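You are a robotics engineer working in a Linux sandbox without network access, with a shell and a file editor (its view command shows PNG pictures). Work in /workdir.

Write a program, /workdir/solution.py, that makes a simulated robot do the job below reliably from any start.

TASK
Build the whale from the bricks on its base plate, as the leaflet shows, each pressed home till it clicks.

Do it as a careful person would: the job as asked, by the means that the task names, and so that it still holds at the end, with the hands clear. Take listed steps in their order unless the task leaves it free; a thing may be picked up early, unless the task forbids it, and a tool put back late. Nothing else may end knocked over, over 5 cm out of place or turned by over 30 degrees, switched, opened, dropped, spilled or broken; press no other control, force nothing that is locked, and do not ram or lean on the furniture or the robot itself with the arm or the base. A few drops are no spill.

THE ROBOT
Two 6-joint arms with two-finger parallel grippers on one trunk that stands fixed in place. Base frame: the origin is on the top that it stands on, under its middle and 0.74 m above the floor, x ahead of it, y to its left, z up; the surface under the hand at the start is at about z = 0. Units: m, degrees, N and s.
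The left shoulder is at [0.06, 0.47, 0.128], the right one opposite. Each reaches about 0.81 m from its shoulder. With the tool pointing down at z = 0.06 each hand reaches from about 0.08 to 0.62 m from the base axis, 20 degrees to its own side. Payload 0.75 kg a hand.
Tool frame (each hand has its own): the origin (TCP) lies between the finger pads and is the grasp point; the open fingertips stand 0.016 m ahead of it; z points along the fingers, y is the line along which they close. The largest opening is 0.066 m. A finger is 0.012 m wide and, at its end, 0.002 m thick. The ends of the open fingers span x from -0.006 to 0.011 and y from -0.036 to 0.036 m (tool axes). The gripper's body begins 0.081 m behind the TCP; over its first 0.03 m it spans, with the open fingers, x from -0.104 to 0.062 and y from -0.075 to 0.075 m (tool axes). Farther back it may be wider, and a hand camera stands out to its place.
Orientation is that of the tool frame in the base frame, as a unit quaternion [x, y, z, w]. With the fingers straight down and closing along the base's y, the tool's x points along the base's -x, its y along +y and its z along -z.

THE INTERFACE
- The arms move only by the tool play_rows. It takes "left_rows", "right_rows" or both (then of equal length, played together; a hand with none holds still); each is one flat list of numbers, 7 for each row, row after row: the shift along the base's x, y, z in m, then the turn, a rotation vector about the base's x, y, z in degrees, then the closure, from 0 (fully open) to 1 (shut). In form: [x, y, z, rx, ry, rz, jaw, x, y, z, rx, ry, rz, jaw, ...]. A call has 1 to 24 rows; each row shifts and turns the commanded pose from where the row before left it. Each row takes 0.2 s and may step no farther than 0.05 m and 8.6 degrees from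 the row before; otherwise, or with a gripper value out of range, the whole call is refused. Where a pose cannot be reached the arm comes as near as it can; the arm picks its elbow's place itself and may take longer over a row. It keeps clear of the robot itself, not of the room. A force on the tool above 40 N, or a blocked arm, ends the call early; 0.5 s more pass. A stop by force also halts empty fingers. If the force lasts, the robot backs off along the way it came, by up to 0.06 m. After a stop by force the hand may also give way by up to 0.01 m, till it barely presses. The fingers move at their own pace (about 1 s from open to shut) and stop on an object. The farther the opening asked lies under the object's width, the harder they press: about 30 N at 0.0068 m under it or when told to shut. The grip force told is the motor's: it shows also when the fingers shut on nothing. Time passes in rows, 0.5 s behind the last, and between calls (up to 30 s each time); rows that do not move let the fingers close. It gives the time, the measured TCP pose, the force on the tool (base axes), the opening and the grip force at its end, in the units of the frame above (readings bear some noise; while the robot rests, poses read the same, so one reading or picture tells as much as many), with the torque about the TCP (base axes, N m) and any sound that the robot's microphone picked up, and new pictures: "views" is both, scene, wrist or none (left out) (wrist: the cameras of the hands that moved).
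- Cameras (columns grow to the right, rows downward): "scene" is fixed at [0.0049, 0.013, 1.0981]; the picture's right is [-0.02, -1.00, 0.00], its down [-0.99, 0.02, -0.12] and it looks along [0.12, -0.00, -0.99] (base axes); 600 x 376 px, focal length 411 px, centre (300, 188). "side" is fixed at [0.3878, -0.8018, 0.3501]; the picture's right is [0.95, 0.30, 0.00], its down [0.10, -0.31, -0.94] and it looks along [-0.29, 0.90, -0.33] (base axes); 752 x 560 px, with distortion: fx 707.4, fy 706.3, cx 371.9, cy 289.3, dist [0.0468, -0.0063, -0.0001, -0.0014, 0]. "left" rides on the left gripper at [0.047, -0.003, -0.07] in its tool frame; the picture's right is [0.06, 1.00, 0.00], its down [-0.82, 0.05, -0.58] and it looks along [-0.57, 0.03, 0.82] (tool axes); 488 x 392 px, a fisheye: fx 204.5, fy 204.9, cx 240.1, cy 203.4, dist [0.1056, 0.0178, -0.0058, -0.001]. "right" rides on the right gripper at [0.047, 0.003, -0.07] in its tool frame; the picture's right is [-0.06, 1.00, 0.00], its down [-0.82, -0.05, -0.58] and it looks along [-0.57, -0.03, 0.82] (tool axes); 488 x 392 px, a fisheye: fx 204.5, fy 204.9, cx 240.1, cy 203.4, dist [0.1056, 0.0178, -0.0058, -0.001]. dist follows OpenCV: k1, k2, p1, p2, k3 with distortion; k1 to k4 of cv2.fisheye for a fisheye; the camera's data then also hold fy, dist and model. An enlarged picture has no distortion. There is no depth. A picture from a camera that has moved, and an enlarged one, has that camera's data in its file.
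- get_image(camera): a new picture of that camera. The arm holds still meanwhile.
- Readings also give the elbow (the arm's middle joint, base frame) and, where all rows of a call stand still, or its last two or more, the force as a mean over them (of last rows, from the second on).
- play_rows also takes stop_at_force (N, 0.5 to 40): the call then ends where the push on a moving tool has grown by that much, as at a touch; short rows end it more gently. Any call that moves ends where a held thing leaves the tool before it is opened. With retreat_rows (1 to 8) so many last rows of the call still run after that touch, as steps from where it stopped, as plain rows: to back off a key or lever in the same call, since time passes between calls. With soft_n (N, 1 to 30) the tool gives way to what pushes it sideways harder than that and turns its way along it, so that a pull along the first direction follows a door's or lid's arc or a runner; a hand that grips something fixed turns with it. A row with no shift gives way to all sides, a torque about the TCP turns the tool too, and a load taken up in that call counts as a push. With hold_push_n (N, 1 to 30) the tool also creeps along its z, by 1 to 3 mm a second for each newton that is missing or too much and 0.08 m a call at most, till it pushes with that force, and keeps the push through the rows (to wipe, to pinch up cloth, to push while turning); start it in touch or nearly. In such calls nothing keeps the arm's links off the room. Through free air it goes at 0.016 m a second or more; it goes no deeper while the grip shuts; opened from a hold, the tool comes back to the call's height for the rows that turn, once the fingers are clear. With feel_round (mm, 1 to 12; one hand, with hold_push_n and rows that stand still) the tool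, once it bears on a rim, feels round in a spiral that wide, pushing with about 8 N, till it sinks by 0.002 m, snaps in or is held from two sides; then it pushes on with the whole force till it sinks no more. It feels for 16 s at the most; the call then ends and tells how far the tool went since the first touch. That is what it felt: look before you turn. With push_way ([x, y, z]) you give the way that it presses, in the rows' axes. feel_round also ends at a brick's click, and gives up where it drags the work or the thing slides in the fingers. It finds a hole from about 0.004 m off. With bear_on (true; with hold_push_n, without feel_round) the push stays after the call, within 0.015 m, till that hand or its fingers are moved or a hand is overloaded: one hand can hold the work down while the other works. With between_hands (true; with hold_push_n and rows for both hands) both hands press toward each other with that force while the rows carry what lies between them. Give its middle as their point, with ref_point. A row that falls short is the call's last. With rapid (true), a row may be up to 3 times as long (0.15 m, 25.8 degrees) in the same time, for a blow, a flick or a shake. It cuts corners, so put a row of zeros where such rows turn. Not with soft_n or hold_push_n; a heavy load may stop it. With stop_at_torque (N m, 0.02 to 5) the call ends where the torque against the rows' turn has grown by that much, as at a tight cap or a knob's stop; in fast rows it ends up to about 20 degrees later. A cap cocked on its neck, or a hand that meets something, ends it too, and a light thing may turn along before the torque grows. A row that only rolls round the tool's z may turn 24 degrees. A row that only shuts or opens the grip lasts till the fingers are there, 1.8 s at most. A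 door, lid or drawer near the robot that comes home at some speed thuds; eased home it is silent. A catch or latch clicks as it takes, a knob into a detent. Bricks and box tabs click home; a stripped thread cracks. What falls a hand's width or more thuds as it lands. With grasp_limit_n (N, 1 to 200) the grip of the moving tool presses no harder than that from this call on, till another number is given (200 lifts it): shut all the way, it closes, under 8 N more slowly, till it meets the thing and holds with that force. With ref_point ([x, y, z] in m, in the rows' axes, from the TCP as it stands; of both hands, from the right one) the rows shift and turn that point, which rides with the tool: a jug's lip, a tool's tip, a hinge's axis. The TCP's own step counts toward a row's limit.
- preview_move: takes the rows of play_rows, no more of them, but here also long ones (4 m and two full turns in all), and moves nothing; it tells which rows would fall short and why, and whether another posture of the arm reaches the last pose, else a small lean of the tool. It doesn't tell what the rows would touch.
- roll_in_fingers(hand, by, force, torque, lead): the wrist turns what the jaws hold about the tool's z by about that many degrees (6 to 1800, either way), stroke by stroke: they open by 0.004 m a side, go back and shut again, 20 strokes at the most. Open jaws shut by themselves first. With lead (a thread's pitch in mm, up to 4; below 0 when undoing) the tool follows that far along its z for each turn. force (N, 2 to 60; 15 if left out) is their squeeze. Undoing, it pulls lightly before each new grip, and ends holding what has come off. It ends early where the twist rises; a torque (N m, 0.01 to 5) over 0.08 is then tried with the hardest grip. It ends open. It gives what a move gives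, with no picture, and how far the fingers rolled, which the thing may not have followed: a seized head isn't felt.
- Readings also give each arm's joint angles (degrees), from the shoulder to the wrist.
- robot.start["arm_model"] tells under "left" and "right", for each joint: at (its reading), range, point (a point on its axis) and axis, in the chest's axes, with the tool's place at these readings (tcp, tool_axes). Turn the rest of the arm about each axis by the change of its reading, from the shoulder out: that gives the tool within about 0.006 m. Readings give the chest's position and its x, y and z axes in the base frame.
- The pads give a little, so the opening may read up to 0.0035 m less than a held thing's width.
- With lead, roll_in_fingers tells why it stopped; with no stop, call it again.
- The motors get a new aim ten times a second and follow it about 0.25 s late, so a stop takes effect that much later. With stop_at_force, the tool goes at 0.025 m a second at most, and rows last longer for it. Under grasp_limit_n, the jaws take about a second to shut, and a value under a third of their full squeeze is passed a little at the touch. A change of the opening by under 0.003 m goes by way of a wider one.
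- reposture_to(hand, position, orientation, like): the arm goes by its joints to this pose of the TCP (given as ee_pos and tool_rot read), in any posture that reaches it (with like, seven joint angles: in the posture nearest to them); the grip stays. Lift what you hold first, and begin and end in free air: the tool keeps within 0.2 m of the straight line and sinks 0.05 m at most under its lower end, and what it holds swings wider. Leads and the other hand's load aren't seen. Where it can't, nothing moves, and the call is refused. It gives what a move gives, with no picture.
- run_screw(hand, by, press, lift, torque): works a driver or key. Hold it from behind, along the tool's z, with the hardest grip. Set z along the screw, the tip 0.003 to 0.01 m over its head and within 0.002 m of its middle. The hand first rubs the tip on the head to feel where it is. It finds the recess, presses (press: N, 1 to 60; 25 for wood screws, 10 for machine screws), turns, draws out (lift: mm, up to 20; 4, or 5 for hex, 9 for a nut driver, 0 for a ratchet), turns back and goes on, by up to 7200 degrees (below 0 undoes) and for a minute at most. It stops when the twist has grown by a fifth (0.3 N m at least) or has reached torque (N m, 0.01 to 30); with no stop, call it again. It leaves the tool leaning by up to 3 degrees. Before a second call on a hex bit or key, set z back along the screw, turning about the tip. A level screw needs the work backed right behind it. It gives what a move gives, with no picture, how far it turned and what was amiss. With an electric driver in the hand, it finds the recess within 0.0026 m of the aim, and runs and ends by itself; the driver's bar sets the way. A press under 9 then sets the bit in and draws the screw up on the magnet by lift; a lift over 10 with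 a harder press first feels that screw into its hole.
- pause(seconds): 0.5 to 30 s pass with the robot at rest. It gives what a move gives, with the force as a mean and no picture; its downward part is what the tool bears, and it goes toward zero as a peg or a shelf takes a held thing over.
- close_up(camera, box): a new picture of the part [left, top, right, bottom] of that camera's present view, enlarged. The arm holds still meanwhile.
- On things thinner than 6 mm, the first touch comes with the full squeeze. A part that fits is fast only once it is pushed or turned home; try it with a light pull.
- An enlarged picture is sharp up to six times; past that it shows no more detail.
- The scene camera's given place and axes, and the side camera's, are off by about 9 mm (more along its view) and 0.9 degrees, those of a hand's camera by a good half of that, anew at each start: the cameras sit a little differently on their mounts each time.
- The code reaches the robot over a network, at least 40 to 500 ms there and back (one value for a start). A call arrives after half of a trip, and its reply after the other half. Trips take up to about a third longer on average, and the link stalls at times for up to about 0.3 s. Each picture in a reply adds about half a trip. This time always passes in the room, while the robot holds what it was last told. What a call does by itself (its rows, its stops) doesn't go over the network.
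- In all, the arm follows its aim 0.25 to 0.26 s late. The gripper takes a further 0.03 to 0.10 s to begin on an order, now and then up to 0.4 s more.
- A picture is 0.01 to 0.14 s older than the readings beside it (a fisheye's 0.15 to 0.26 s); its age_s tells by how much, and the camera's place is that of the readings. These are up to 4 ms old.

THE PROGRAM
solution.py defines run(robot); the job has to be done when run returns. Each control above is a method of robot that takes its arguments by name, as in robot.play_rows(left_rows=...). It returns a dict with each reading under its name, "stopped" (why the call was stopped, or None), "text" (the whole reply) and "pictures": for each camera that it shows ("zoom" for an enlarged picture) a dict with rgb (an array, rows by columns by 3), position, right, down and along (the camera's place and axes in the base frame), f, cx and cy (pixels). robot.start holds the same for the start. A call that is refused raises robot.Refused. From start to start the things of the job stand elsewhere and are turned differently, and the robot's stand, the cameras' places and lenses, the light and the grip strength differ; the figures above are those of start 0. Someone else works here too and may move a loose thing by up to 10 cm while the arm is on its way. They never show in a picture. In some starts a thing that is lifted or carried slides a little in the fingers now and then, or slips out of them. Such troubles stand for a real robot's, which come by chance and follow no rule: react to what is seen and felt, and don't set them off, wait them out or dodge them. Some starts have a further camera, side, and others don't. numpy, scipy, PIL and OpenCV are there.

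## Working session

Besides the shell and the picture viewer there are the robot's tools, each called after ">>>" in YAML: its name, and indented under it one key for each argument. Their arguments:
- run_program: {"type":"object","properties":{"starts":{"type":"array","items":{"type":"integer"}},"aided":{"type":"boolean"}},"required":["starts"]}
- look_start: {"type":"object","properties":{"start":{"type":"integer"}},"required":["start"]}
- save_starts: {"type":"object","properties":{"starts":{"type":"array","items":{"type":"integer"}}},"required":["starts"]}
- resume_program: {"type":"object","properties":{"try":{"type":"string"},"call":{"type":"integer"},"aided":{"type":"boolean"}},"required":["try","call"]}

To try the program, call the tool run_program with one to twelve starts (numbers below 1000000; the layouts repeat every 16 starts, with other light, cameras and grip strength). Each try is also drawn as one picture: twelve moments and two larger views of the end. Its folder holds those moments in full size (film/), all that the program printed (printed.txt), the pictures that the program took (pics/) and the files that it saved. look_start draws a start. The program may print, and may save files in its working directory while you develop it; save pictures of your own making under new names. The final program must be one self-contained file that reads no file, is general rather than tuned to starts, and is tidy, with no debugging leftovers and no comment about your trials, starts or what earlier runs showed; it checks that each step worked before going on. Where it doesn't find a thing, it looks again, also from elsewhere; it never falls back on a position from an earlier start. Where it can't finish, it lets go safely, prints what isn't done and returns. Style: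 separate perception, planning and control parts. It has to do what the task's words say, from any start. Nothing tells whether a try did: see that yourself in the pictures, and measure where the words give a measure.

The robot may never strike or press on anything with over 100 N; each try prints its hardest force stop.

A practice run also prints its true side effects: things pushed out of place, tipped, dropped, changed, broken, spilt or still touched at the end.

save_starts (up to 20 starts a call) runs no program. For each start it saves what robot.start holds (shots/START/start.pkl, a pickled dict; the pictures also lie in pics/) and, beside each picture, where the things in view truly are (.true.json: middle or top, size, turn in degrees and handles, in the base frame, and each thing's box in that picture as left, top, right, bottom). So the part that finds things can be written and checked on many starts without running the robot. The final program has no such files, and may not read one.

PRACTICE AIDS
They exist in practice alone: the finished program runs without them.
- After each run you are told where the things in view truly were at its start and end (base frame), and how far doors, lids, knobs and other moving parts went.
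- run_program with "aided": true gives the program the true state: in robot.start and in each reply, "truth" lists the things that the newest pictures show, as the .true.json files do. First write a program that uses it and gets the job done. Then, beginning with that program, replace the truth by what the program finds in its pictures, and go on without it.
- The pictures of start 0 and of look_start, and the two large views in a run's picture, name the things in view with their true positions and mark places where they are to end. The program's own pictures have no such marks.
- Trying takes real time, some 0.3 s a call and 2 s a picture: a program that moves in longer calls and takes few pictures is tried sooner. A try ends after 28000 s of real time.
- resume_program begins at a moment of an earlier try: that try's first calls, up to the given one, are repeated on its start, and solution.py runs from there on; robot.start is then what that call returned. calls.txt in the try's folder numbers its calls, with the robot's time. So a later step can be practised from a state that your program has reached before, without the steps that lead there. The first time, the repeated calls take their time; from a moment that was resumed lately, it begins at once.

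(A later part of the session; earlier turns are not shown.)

```bash
cd /workdir && ls && cat build.sh && cat ov.py && wc -l src/*.py && cat src/a_geometry.py
```

```text
__pycache__
base0.py
build.sh
dev.py
exp1.py
exp1b.py
kin0.py
ov.py
pics
plot.py
runs
shots
solution.py
src
start0
t1.py
t10.py
t11.py
t12.py
t13.py
t14.py
t2.py
t3.py
t4.py
t5.py
t6.py
t7.py
t8.py
t9.py
v
vs.py
#!/bin/bash
cd /workdir
if [ "$1" = final ]; then cat src/[a-y]_*.py | grep -v '#DBG$' > solution.py
else cat src/[a-z]_*.py $1 > solution.py; fi
python3 -m py_compile solution.py && wc -l solution.py
def run(robot):
    b=Builder(robot);rng=np.random.default_rng(1)
    try:
        for arm in b.arms.values(): b.park(arm)
        b.survey()
        for arm in b.arms.values():
            b.calibrate(arm)
            parts=[copy.copy(p) for p in b.table.loose if (p.pose[1,3]>0)==(arm.side=='left')]
            for part in parts:
                P=b.planner;opts=[]
                if part.known:
                    for g in grasps_of(part.kind.shape,True):
                        t=b.table.standing(part.pose)@g.tips;t[2,3]=LOOSE_TOP+Planner.HOVER;opts.append((P.strain(arm.reach,t),t))
                c,t=min(opts,key=lambda o:o[0],default=(np.inf,None))
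                if c==np.inf: t=P.viewpoint(part.pose[:3,3],[arm.reach])[1]
                arm.set_opening(.066);b.travel(arm,t)
                pic=arm.look();shot('raw',pic,covers=[(_desc(x),p,m) for x,p,m in arm.covers(2*MM)],base=b.table.base,board=b.table.board,built=0,middle=arm.tips[:3,3],radius=.13)
    finally: save()
   285 src/a_geometry.py
   180 src/b_fit.py
   163 src/c_hand.py
   253 src/d_scan.py
   101 src/e_table.py
   315 src/f_plan.py
   215 src/g_arm.py
   459 src/h_build.py
    26 src/z_debug.py
  1997 total
import copy
import itertools

import cv2
import numpy as np
from scipy.spatial.transform import Rotation

# =============================================================================
# Geometry: poses are 4x4 matrices, lengths are metres, angles are radians
# =============================================================================

MM = 1e-3
DEG = np.pi / 180


def unit(v):
    v = np.asarray(v, float)
    return v / np.maximum(np.linalg.norm(v, axis=-1, keepdims=True), 1e-12)


def wrap(angle, period=2 * np.pi):
    return (angle + period / 2) % period - period / 2


def rot(vector):
    return cv2.Rodrigues(np.asarray(vector, float))[0]


def rotvec(matrix):
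    return Rotation.from_matrix(matrix).as_rotvec()


def pose(position=(0, 0, 0), rotation=None):
    out = np.eye(4)
    out[:3, 3] = position
    if rotation is not None:
        out[:3, :3] = rotation
    return out


def flat_pose(x, y, z, yaw=0.0):
    return pose((x, y, z), rot((0, 0, yaw)))


def inverse(p):
    return pose(-p[:3, :3].T @ p[:3, 3], p[:3, :3].T)


def apply(p, points):
    return np.asarray(points, float) @ p[:3, :3].T + p[:3, 3]


def yaw_of(p):
    return np.arctan2(p[1, 0], p[0, 0])


def tilt_of(p):
    return np.arccos(np.clip(p[2, 2], -1, 1))


def nudged(p, step):
    """The pose shifted by step[:3] and turned about its own origin by step[3:] (outer axes)."""
    return pose(p[:3, 3] + step[:3], rot(step[3:]) @ p[:3, :3])


def difference(a, b):
    """The step that nudges pose b onto pose a."""
    return np.r_[a[:3, 3] - b[:3, 3], rotvec(a[:3, :3] @ b[:3, :3].T)]


# =============================================================================
# The parts
# =============================================================================

PITCH = 16 * MM
BRICK_H = 19.2 * MM
PLATE_H = 6.4 * MM
STUD_H = 4.2 * MM
STUD_R = 4.8 * MM
HOLE_R = 2.9 * MM
SLOPE_LIP = 7.0 * MM
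SEAM = 0.25 * MM


class Shape:
    """A part's form. Origin: middle of its foot; x: its length; a slope falls towards +x."""

    def __init__(self, columns, rows, height, form="box"):
        self.columns, self.rows, self.height, self.form = columns, rows, height, form
        self.half = np.array([columns, rows]) * PITCH / 2 - SEAM
        self.symmetry = 2 * np.pi if form == "slope" else np.pi / 2 if columns == rows else np.pi
        self.studs = PITCH * np.array([(i - (columns - 1) / 2, j - (rows - 1) / 2)
                                       for i in range(1 if form == "slope" else columns)
                                       for j in range(rows)])
        a, b = self.half
        if form == "round":
            angles = np.arange(24) * np.pi / 12
            ring = a * np.c_[np.cos(angles), np.sin(angles)]
            self.outline = ring
            self.corners = np.r_[np.c_[ring, np.zeros(24)], np.c_[ring, np.full(24, height)]]
            self.planes = np.r_[np.c_[ring / a, np.zeros(24), np.full(24, a)],
                                [[0, 0, 1, height], [0, 0, -1, 0]]]
            self.lines = []
            return
        section = [(-a, 0), (a, 0), (a, height), (-a, height)]
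        if form == "slope":
            section[2:3] = [(a, SLOPE_LIP), (0, height)]
        n = len(section)
        self.outline = np.array([(-a, -b), (a, -b), (a, b), (-a, b)])
        self.corners = np.array([(x, y, z) for y in (-b, b) for x, z in section])
        planes, self.lines = [], []
        for k in range(n):
            p, q = self.corners[k], self.corners[(k + 1) % n]
            normal = unit((q[2] - p[2], 0, p[0] - q[0]))
            planes.append(np.r_[normal, normal @ p])
            across = np.array([0, 2 * b, 0])
            self.lines += [(p, q, k, n), (p + across, q + across, k, n + 1), (p, p + across, k, (k - 1) % n)]
        self.planes = np.array(planes + [(0, -1, 0, b), (0, 1, 0, b)])

    def edges(self, eye, spacing):
        """Points on the edges that face the eye, their tangents and their kind (0 body, 1 hole, 2 stud)."""
        points, tangents, kinds = [], [], []

        def add(p, t, kind):
            points.append(p)
            tangents.append(np.broadcast_to(t, p.shape))
            kinds.append(np.full(len(p), kind))

        facing = self.planes[:, :3] @ eye > self.planes[:, 3]
        for p, q, one, other in self.lines:
            if facing[one] or facing[other]:
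                count = max(2, int(np.linalg.norm(q - p) / spacing))
                add(p + ((np.arange(count) + 0.5) / count)[:, None] * (q - p), unit(q - p), 0)
        if self.form == "round":
            radial, along = circle(int(2 * np.pi * self.half[0] / spacing))
            near = radial @ eye > self.half[0]
            for level, seen in ((self.height, near | facing[-2]), (0, near | facing[-1])):
                add(radial[seen] * self.half[0] + (0, 0, level), along[seen], 0)
        if eye[2] > self.height + STUD_H:
            radial, along = circle(max(10, int(2 * np.pi * HOLE_R / spacing)))
            centres = np.c_[self.studs, np.full(len(self.studs), self.height)]
            near = (unit((eye - centres) * (1, 1, 0)) @ radial.T).ravel()
            centres = np.repeat(centres, len(radial), 0)
            radial, along = (np.tile(v, (len(self.studs), 1)) for v in (radial, along))
            add(centres + radial * HOLE_R + (0, 0, STUD_H), along, 1)
            add((centres + radial * STUD_R)[near > 0.1], along[near > 0.1], 2)
            add((centres + radial * (STUD_R - 0.1 * MM) + (0, 0, STUD_H - 0.4 * MM))[near < -0.1],
                along[near < -0.1], 2)
        return np.concatenate(points), np.concatenate(tangents), np.concatenate(kinds)

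    def hides(self, eye, points, margin=-0.2 * MM):
        """Which of the points this part, grown by the margin, hides from the eye."""
        hidden = convex_hides(self.planes, eye, points, margin)
        top = self.height + STUD_H + margin
        low = np.flatnonzero(~hidden & (points[:, 2] < top - 0.3 * MM))
        if len(low) and eye[2] > top:
            p = points[low]
            slant = (eye - p)[:, :2] / (eye[2] - p[:, 2:])
            start = p[:, :2] + slant * np.maximum(self.height - p[:, 2:], 0)
            run = p[:, :2] + slant * (top - p[:, 2:]) - start
            offset = self.studs[None] - start[:, None]
            share = np.clip((offset * run[:, None]).sum(2) / ((run ** 2).sum(1)[:, None] + 1e-12), 0, 1)
            gap = ((offset - share[..., None] * run[:, None]) ** 2).sum(2)
            hidden[low] = gap.min(1) < (STUD_R + margin) ** 2
        return hidden


def circle(count):
    angles = (np.arange(count) + 0.5) * 2 * np.pi / count
    c, s, zero = np.cos(angles), np.sin(angles), np.zeros(count)
    return np.c_[c, s, zero], np.c_[-s, c, zero]


def ring_round(shape, margin=0.0, spacing=6 * MM):
    """Points round the foot of a part, at a margin from it."""
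    if shape.form == "round":
        return circle(int(2 * np.pi * shape.half[0] / spacing))[0] * (shape.half[0] + margin)
    corners = np.c_[shape.outline + margin * np.sign(shape.outline), np.zeros(4)]
    return np.concatenate([np.linspace(p, q, int(np.linalg.norm(q - p) / spacing), endpoint=False)
                           for p, q in zip(corners, np.roll(corners, 1, 0))])


def convex_hides(planes, eye, points, margin):
    """Which sight lines from the points to the eye cross the solid planes[:, :3] @ p <= planes[:, 3]."""
    room = planes[:, 3] + margin - points @ planes[:, :3].T
    rate = (eye - points) @ planes[:, :3].T
    share = room / np.where(np.abs(rate) < 1e-12, 1e-12, rate)
    enter = np.where(rate < 0, share, 0).max(1)
    leave = np.where(rate >= 0, share, 1).min(1)
    return np.maximum(enter, 0) < np.minimum(leave, 1)


class Body:
    """Parts that are fixed to each other: a list of (shape, pose in the body's frame)."""

    def __init__(self, members):
        self.members = list(members)

    def hides(self, eye, points, margin=-0.2 * MM):
        hidden = np.zeros(len(points), bool)
        for shape, place in self.members:
            back = inverse(place)
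            hidden[~hidden] = shape.hides(apply(back, eye), apply(back, points[~hidden]), margin)
        return hidden

    def edges(self, eye, spacing):
        found = []
        for shape, place in self.members:
            p, t, kind = shape.edges(apply(inverse(place), eye), spacing)
            found.append((apply(place, p), t @ place[:3, :3].T, kind))
        points, tangents, kinds = (np.concatenate(x) for x in zip(*found))
        seen = ~self.hides(eye, points + unit(eye - points) * 0.1 * MM)
        return points[seen], tangents[seen], kinds[seen]

    def corners(self):
        return np.concatenate([apply(place, shape.corners) for shape, place in self.members])


def single(shape):
    return Body([(shape, np.eye(4))])


class Board:
    """The building board: a shallow tray with a rim. Origin: middle of its foot; x: its length."""

    HALF = np.array([400 * MM, 135 * MM])
    FLOOR, RIM_TOP, RIM_WIDTH = 8 * MM, 14 * MM, 5 * MM
    SIGNS = np.array([(-1, -1), (1, -1), (1, 1), (-1, 1)])

    def corners(self):
        return np.c_[self.SIGNS * self.HALF, np.full(4, self.RIM_TOP)]

    def edges(self, eye, spacing):
        points, tangents = [], []
        for inset in (0, self.RIM_WIDTH):
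            ring = np.c_[self.SIGNS * (self.HALF - inset), np.full(4, self.RIM_TOP)]
            for p, q in zip(ring, np.roll(ring, 1, 0)):
                points.append(np.linspace(p, q, int(np.linalg.norm(q - p) / spacing)))
                tangents.append(np.broadcast_to(unit(q - p), points[-1].shape))
        points = np.concatenate(points)
        return points, np.concatenate(tangents), np.zeros(len(points), int)


class Kind:
    """A sort of part."""

    def __init__(self, colour, name, shape):
        self.colour, self.name, self.shape, self.body = colour, colour + " " + name, shape, single(shape)


BASE_PLATE = Kind("green", "base plate", Shape(10, 6, PLATE_H))
WHITE_2X3 = Kind("white", "2x3 brick", Shape(3, 2, BRICK_H))
WHITE_2X4 = Kind("white", "2x4 brick", Shape(4, 2, BRICK_H))
GREY_2X6 = Kind("grey", "2x6 plate", Shape(6, 2, PLATE_H))
GREY_2X4 = Kind("grey", "2x4 plate", Shape(4, 2, PLATE_H))
WHITE_ROUND = Kind("white", "round plate", Shape(2, 2, PLATE_H, "round"))
RED_2X2 = Kind("red", "2x2 plate", Shape(2, 2, PLATE_H))
BLUE_PLATE = Kind("blue", "2x4 plate", Shape(4, 2, PLATE_H))
BLUE_2X4 = Kind("blue", "2x4 brick", Shape(4, 2, BRICK_H))
BLUE_2X2 = Kind("blue", "2x2 brick", Shape(2, 2, BRICK_H))
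BLUE_SLOPE = Kind("blue", "sloped brick", Shape(2, 2, BRICK_H, "slope"))
BLUE_ROUND = Kind("light blue", "round brick", Shape(2, 2, BRICK_H, "round"))


class Step:
    """A part and its seat on the base plate: its middle's column, the plates' heights under it, its turn."""

    def __init__(self, kind, column, level, turn=0):
        self.kind = kind
        self.seat = flat_pose((column - 4.5) * PITCH, 0, level * PLATE_H, turn * DEG)


# The whale in the leaflet's order. Every part is centred across the base plate; the tail is at column 1.
LEAFLET = [
    Step(WHITE_2X4, 6.5, 1), Step(WHITE_2X3, 3.0, 1),
    Step(GREY_2X6, 5.5, 4, 90),
    Step(BLUE_PLATE, 2.5, 4), Step(RED_2X2, 7.5, 4),
    Step(BLUE_2X4, 6.5, 5),
    Step(BLUE_SLOPE, 3.5, 5, 180), Step(BLUE_2X2, 1.5, 5),
    Step(GREY_2X4, 1.5, 8, 90),
    Step(BLUE_SLOPE, 7.5, 8),
    Step(BLUE_ROUND, 5.5, 8),
    Step(WHITE_ROUND, 5.5, 11),
]
LOOSE_KINDS = list(dict.fromkeys(step.kind for step in LEAFLET))
```

```bash
cd /workdir && cat src/b_fit.py src/c_hand.py
```

```text
# =============================================================================
# Perception: pictures and the fit of a known form to their edges
# =============================================================================

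class Picture:
    """A picture with its camera. `frame` is the camera's pose (right, down, along) in the base frame."""

    def __init__(self, data):
        self.rgb = np.ascontiguousarray(data["rgb"])
        self.frame = pose(data["position"], Rotation.from_matrix(
            np.c_[data["right"], data["down"], data["along"]]).as_matrix())
        self.focal = np.array([data["f"], data.get("fy", data["f"])], float)
        self.centre = np.array([data["cx"], data["cy"]], float) - PIXEL_CENTRE
        self.size = np.array(self.rgb.shape[1::-1])
        self.model, self.dist = data.get("model"), data.get("dist")
        self._gradients = {}

    def project(self, points):
        """Pixels of points given in the camera's frame."""
        points = np.asarray(points, float)
        xy, z = points[..., :2], points[..., 2:]
        if self.model == "fisheye":
            radius = np.maximum(np.linalg.norm(xy, axis=-1, keepdims=True), 1e-9)
            angle = np.minimum(np.arctan2(radius, z), 1.5)
            flat = xy / radius * angle * np.polyval([*self.dist[::-1], 1], angle ** 2)
        else:
            flat = xy / np.maximum(z, 1e-3)
            if self.model == "radial":
                square = np.minimum((flat ** 2).sum(-1, keepdims=True), 2)
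                flat = flat * (1 + self.dist[0] * square + self.dist[1] * square ** 2)
        return flat * self.focal + self.centre

    def contains(self, pixels, border=2):
        return ((pixels >= border) & (pixels <= self.size - 1 - border)).all(-1)

    def gradients(self, blur):
        """Gradients along x and y of the three colours, on a scale where shade and light count alike."""
        if blur not in self._gradients:
            tone = np.log(cv2.GaussianBlur(self.rgb.astype(np.float32), (0, 0), blur) + 12)
            self._gradients[blur] = [cv2.Sobel(tone, cv2.CV_32F, *d, scale=blur / 8) for d in ((1, 0), (0, 1))]
        return self._gradients[blur]


PIXEL_CENTRE = 0.5
WEAK_EDGE = 0.025


def sample(image, pixels):
    pixels = np.asarray(pixels, np.float32)
    return cv2.remap(image, pixels[..., 0], pixels[..., 1], cv2.INTER_LINEAR, borderMode=cv2.BORDER_REPLICATE)


class Fit:
    """Where a body lies in a camera's frame, and how well its edges bear that out."""

    def __init__(self, place, score=0.0, count=0, information=None, kind_scores=(0, 0, 0)):
        self.pose, self.score, self.count = place, score, count
        self.information, self.kind_scores = information, kind_scores


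def visible_edges(picture, body, place, hidden, spacing):
    points, tangents, kinds = body.edges(inverse(place)[:3, 3], spacing)
    seen = apply(place, points)
    keep = picture.contains(picture.project(seen), 3)
    if hidden is not None:
        keep[keep] = ~hidden(seen[keep])
    return points[keep], tangents[keep], kinds[keep]


def edge_candidates(picture, pixels, normals, reach, blur):
    """Along each normal: the offsets of the picture's edges and how much each one counts."""
    steps = np.arange(-np.ceil(reach) - 1, np.ceil(reach) + 1.01, 0.5 if reach < 5 else 1.0)
    grid = pixels[:, None] + steps[:, None] * normals[:, None]
    gx, gy = (sample(g, grid) for g in picture.gradients(blur))
    nx, ny = normals[:, None, :1].astype(np.float32), normals[:, None, 1:].astype(np.float32)
    across = np.sqrt(((gx * nx + gy * ny) ** 2).sum(2))
    along = np.sqrt(((gx * ny - gy * nx) ** 2).sum(2))
    left, middle, right = across[:, :-2], across[:, 1:-1], across[:, 2:]
    peak = (middle > left) & (middle >= right)
    shift = 0.5 * (left - right) / np.minimum(left + right - 2 * middle, -1e-9)
    clean = np.maximum(middle - 1.5 * along[:, 1:-1], 0)
    strength = np.where(peak, clean ** 2 / (clean ** 2 + WEAK_EDGE ** 2), 0)
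    strength *= np.sqrt(middle / (across.max(1, keepdims=True) + 1e-9))
    return steps[1:-1] + np.clip(shift, -1, 1) * (steps[1] - steps[0]), strength


def fit_edges(picture, body, place, spread, hidden=None, prior=None, widths=(1.2, 0.6, 0.3, 0.15), spacing=1.2):
    """Pull the body's pose (camera frame) onto the picture's edges, searching ever narrower (widths in mm).

    `spread` is the 6x6 information of the prior pose; `hidden` tells which points other things cover.
    """
    prior = place if prior is None else prior
    scale = picture.focal[0] / np.linalg.norm(place[:3, 3]) * MM
    for width in widths:
        sigma = max(width * scale, 0.6)
        points, tangents, kinds = visible_edges(picture, body, place, hidden, spacing * MM)
        if len(points) < 20:
            return Fit(place)
        seen = apply(place, points)
        pixels = picture.project(seen)
        normals = unit(picture.project(seen + 1e-4 * tangents @ place[:3, :3].T) - pixels) @ [[0, 1], [-1, 0]]
        offsets, strength = edge_candidates(picture, pixels, normals, 3 * sigma, 1.0 if sigma < 2.5 else 1.5)
        slope = np.stack([((picture.project(seen + 1e-5 * axis) - pixels) * normals).sum(1) / 1e-5
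                          for axis in np.eye(3)], 1)
        jacobian = np.c_[slope, np.cross(seen - place[:3, 3], slope)]
        moved, away = np.zeros(6), difference(place, prior)
        for _ in range(10):
            miss = offsets - (jacobian @ moved)[:, None]
            match = strength * np.exp(-0.5 * (miss / sigma) ** 2)
            share = match / (match.sum(1, keepdims=True) + 0.25)
            weight = 1 / (2.0 * sigma) ** 2
            information = weight * (jacobian.T * share.sum(1)) @ jacobian
            moved += np.linalg.solve(information + spread,
                                     weight * jacobian.T @ (share * miss).sum(1) - spread @ (away + moved))
        place = nudged(place, moved)
    best = match.max(1)
    kind_scores = [best[kinds == k].mean() if (kinds == k).any() else 0.0 for k in range(3)]
    return Fit(place, best.mean(), len(best), information, kind_scores)


def information_of(shift, turn, axes=np.eye(3)):
    """Information matrix of a pose known within `shift` and `turn` along and about the given axes."""
    out = np.zeros((6, 6))
    out[:3, :3] = (axes / np.broadcast_to(shift, 3) ** 2) @ axes.T
    out[3:, 3:] = (axes / np.broadcast_to(turn, 3) ** 2) @ axes.T
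    return out


def direction_field(image):
    """Edge directions of a picture as a two-channel field, alike for either polarity."""
    tone = np.log(cv2.GaussianBlur(image.astype(np.float32), (0, 0), 0.8) + 12)
    gx, gy = (cv2.Sobel(tone, cv2.CV_32F, *d, scale=1 / 8) for d in ((1, 0), (0, 1)))
    xx, yy, xy = (gx * gx).sum(2), (gy * gy).sum(2), (gx * gy).sum(2)
    norm = xx + yy + (2 * WEAK_EDGE) ** 2
    return np.dstack([(xx - yy) / norm, 2 * xy / norm])


def search_edges(picture, body, place, level, reach, yaws, lifts=(0.0,), hidden=None, cell=0.6 * MM, keep=3):
    """Best poses of the body, slid up to `reach` in its plane, turned by `yaws` and raised by `lifts`.

    The picture is laid out on the plane `level` above the body's foot and matched with the body's edges.
    """
    eye = inverse(place)[:3, 3]
    radius = 1.1 * np.linalg.norm(body.corners()[:, :2], axis=1).max() + 8 * MM
    inner, slide = int(radius / cell), int(reach / cell)
    axis = np.arange(-inner - slide, inner + slide + 1) * cell
    ground = apply(place, np.dstack([*np.meshgrid(axis, axis), np.full((len(axis),) * 2, level)]))
    pixels = picture.project(ground)
    scale = picture.focal[0] / np.linalg.norm(place[:3, 3]) * cell
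    source = cv2.GaussianBlur(picture.rgb, (0, 0), 0.35 * scale) if scale > 1.5 else picture.rgb
    field = direction_field(sample(source, pixels))
    valid = picture.contains(pixels)
    if hidden is not None:
        coarse = ground[::3, ::3]
        covered = hidden(coarse.reshape(-1, 3)).reshape(coarse.shape[:2])
        valid &= ~np.repeat(np.repeat(covered, 3, 0), 3, 1)[:len(axis), :len(axis)]
    field = cv2.GaussianBlur(field * valid[..., None], (0, 0), 0.7)
    found = []
    for yaw in yaws:
        turn = flat_pose(0, 0, 0, yaw)
        points, tangents, _ = body.edges(apply(inverse(turn), eye), 1.5 * cell)
        for lift in lifts:
            raised = unit(eye) * lift
            a, b = (apply(turn, p) + raised - eye for p in (points, points + 1e-4 * tangents))
            a, b = (eye[:2] + v[:, :2] * (level - eye[2]) / v[:, 2:] for v in (a, b))
            t = unit(b - a)
            index = np.clip(np.round(a / cell).astype(int) + inner, 0, 2 * inner)
            template = np.zeros((2 * inner + 1, 2 * inner + 1, 2), np.float32)
            np.add.at(template, (index[:, 1], index[:, 0]),
                      np.c_[t[:, 1] ** 2 - t[:, 0] ** 2, -2 * t[:, 0] * t[:, 1]] / len(a))
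            scores = cv2.matchTemplate(field, template, cv2.TM_CCORR)
            for _ in range(min(keep, 2)):
                _, score, _, at = cv2.minMaxLoc(scores)
                shift = np.r_[(np.array(at) - slide) * cell, 0] * (1 - raised[2] / (eye[2] - level))
                found.append((score, place @ pose(shift + raised) @ turn))
                cv2.circle(scores, at, int(4 * MM / cell), -1.0, -1)
    found.sort(key=lambda item: -item[0])
    return found[:keep]


# =============================================================================
# Perception: the robot's own fingers, and where its hands truly are
# =============================================================================

OPEN_WIDTH = 66 * MM
TIP_AHEAD = 16 * MM
TIP_HALF = 4.9 * MM
TIP_THICK = 1.8 * MM
TAPER_FAR, TAPER_NEAR, TAPER_IN, TAPER_OUT = 0.363, 0.2, 0.102, 0.445


class Fingers:
    """The two tapered fingers at one opening. Origin: between their tips; axes: the tool's."""

    def __init__(self, opening):
        self.gap = opening / 2

    def edges(self, eye, spacing):
        near, far = np.array([TIP_HALF, self.gap, 0]), np.array([-TIP_HALF, self.gap, 0])
        outer = near + (0, TIP_THICK, 0)
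        lines = [(near, far), (far, far + 30 * MM * np.array([-TAPER_FAR, TAPER_IN, -1])),
                 (outer, outer + 20 * MM * np.array([TAPER_NEAR, TAPER_OUT, -1]))]
        lines += [(p * (1, -1, 1), q * (1, -1, 1)) for p, q in lines]
        share = np.linspace(0.1, 0.9, 24)[:, None]
        points = np.concatenate([p + share * (q - p) for p, q in lines])
        tangents = np.repeat([unit(q - p) for p, q in lines], len(share), 0)
        return points, tangents, np.zeros(len(points), int)

    def hides(self, eye, points, margin=0.5 * MM):
        planes = np.array([(0, 0, 1, 0), (0, -1, -TAPER_IN, -self.gap), (0, 1, TAPER_OUT, self.gap + TIP_THICK),
                           (-1, 0, TAPER_FAR, TIP_HALF), (1, 0, TAPER_NEAR, TIP_HALF)], float)
        return (convex_hides(planes, eye, points, margin)
                | convex_hides(planes * (1, -1, 1, 1), eye, points, margin))


def cover(*things):
    """A test of which points (camera frame) are hidden by any of the (body, pose in camera frame, margin)."""
    def hidden(points):
        out = np.zeros(len(points), bool)
        for body, place, margin in things:
            back = inverse(place)
            out[~out] = body.hides(back[:3, 3], apply(back, points[~out]), margin)
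        return out
    return hidden


def find_fingertips(pictures, expected):
    """Pose of the fingertips in a hand camera's frame, from (picture, opening) pairs, and the fit's score."""
    picture, opening = pictures[-1]
    points, tangents, _ = Fingers(opening).edges(None, None)
    starts = []
    for shift in itertools.product(np.arange(-16, 17, 1.0), np.arange(-16, 17, 1.0), (-10, -5, 0, 5, 10)):
        starts.append(np.array(shift) * MM)
    starts = np.array(starts)
    total = np.zeros(len(starts))
    for picture, opening in pictures:
        points, tangents, _ = (v[::3] for v in Fingers(opening).edges(None, None))
        seen = apply(expected, points)
        normals = unit(picture.project(seen + 1e-4 * tangents @ expected[:3, :3].T)
                       - picture.project(seen)) @ [[0, 1], [-1, 0]]
        pixels = picture.project(seen + starts[:, None])
        gx, gy = (sample(g.sum(2), pixels) for g in picture.gradients(3.0))
        total += np.minimum(np.abs(gx * normals[:, 0] + gy * normals[:, 1]), 0.6).mean(1)
    place = pose(starts[total.argmax()]) @ expected
    loose = information_of(8 * MM, 0.4 * DEG)
    for widths in ((1.5, 0.8), (0.5, 0.3), (0.2,)):
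        fits = [fit_edges(picture, Fingers(opening), place, loose, widths=widths) for picture, opening in pictures]
        fits = [f for f in fits if f.information is not None]
        turned = np.r_[np.zeros(3), difference(expected, place)[3:]]
        step = np.linalg.solve(loose + sum(f.information for f in fits),
                               loose @ turned + sum(f.information @ difference(f.pose, place) for f in fits))
        place = nudged(place, step)
    return place, np.mean([f.score for f in fits])


class Chain:
    """An arm's kinematics as the robot reports them; the end of the chain lies between the fingertips."""

    JOINTS = [0, 1, 3, 4, 5, 6]

    def __init__(self, start, side):
        model = start["arm_model"][side]
        chest = pose(start["chest position"], Rotation.from_matrix(np.array(start["chest axes"]).T).as_matrix())
        self.home = np.array(model["at"])[self.JOINTS] * DEG
        self.limits = np.array(model["range"])[self.JOINTS] * DEG
        self.points = apply(chest, np.array(model["point"])[self.JOINTS])
        self.axes = unit(np.array(model["axis"])[self.JOINTS] @ chest[:3, :3].T)
        self.tool = chest @ pose(model["tcp"], Rotation.from_matrix(np.array(model["tool_axes"]).T).as_matrix())
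        self.shoulder = self.points[1]

    def forward(self, joints):
        """The fingertips' pose and its Jacobian."""
        carried, axes, points = np.eye(4), [], []
        for axis, point, angle in zip(self.axes, self.points, joints - self.home):
            axes.append(carried[:3, :3] @ axis)
            points.append(apply(carried, point))
            turn = rot(axis * angle)
            carried = carried @ pose(point - turn @ point, turn)
        tips = carried @ self.tool @ TCP_TO_TIPS
        return tips, np.r_[np.cross(axes, tips[:3, 3] - points).T, np.transpose(axes)]

    def solve(self, target, joints):
        """Joint angles near the given ones that bring the fingertips to the target, and the distance left."""
        joints = np.array(joints, float)
        for _ in range(40):
            tips, jacobian = self.forward(joints)
            miss = difference(target, tips)
            if np.abs(miss).max() < 1e-6:
                break
            step = np.linalg.solve(jacobian.T @ jacobian + 1e-5 * np.eye(6), jacobian.T @ miss)
            joints += step * min(1.0, 0.4 / np.abs(step).max())
        return joints, np.linalg.norm(miss[:3])


TCP_TO_TIPS = pose((0, 0, TIP_AHEAD))


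class Calibration:
    """Offsets of an arm's joint readings, learnt from its camera's looks at things that lie flat."""

    OFFSET_SPREAD = np.array([0.7, 0.7, 1.0, 3.0, 3.0, 3.0]) * DEG
    LOOK_SPREAD = np.array([1 * MM, 1 * MM, 1.5 * MM, 0.5 * DEG, 0.5 * DEG, 0.7 * DEG])

    def __init__(self, chain):
        self.chain = chain
        self.offsets = np.zeros(6)
        self.tracks = {}

    def add(self, track, joints, seen, floor=None):
        """A thing was seen at `seen` from the fingertips; looks of one track show it at one place."""
        self.tracks.setdefault(track, []).append((joints, seen, floor))
        for _ in range(2):
            self._improve()

    def _improve(self):
        normal = np.diag(self.OFFSET_SPREAD ** -2)
        pull = -normal @ self.offsets
        for looks in list(self.tracks.values())[-30:]:
            rows, misses, anchor = [], [], None
            for joints, seen, floor in looks[-4:]:
                tips, jacobian = self.chain.forward(joints + self.offsets)
                thing = tips @ seen
                if anchor is None:
                    anchor = flat_pose(*thing[:2, 3], thing[2, 3] if floor is None else floor, yaw_of(thing))
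                jacobian[:3] += np.cross(jacobian[3:].T, thing[:3, 3] - tips[:3, 3]).T
                free = np.eye(6)[:, [0, 1, 5] if floor is not None else [0, 1, 2, 5]]
                miss = difference(anchor, thing)
                miss[5] = wrap(miss[5], np.pi / 2)
                weight = 1 / self.LOOK_SPREAD
                rows.append((jacobian * weight[:, None], free * weight[:, None]))
                misses.append(miss * weight)
            width = min(free.shape[1] for _, free in rows)
            if any(free.shape[1] != width for _, free in rows):
                continue
            jacobian, free = (np.concatenate(x) for x in zip(*rows))
            keep = np.eye(len(free)) - free @ np.linalg.pinv(free)
            jacobian, miss = keep @ jacobian, keep @ np.concatenate(misses)
            trust = 1 / (1 + (miss / 3) ** 2) if len(self.tracks) > 2 else np.ones(len(miss))
            normal += (jacobian.T * trust) @ jacobian
            pull += (jacobian.T * trust) @ miss
        self.offsets = self.offsets + np.linalg.solve(normal, pull)
```

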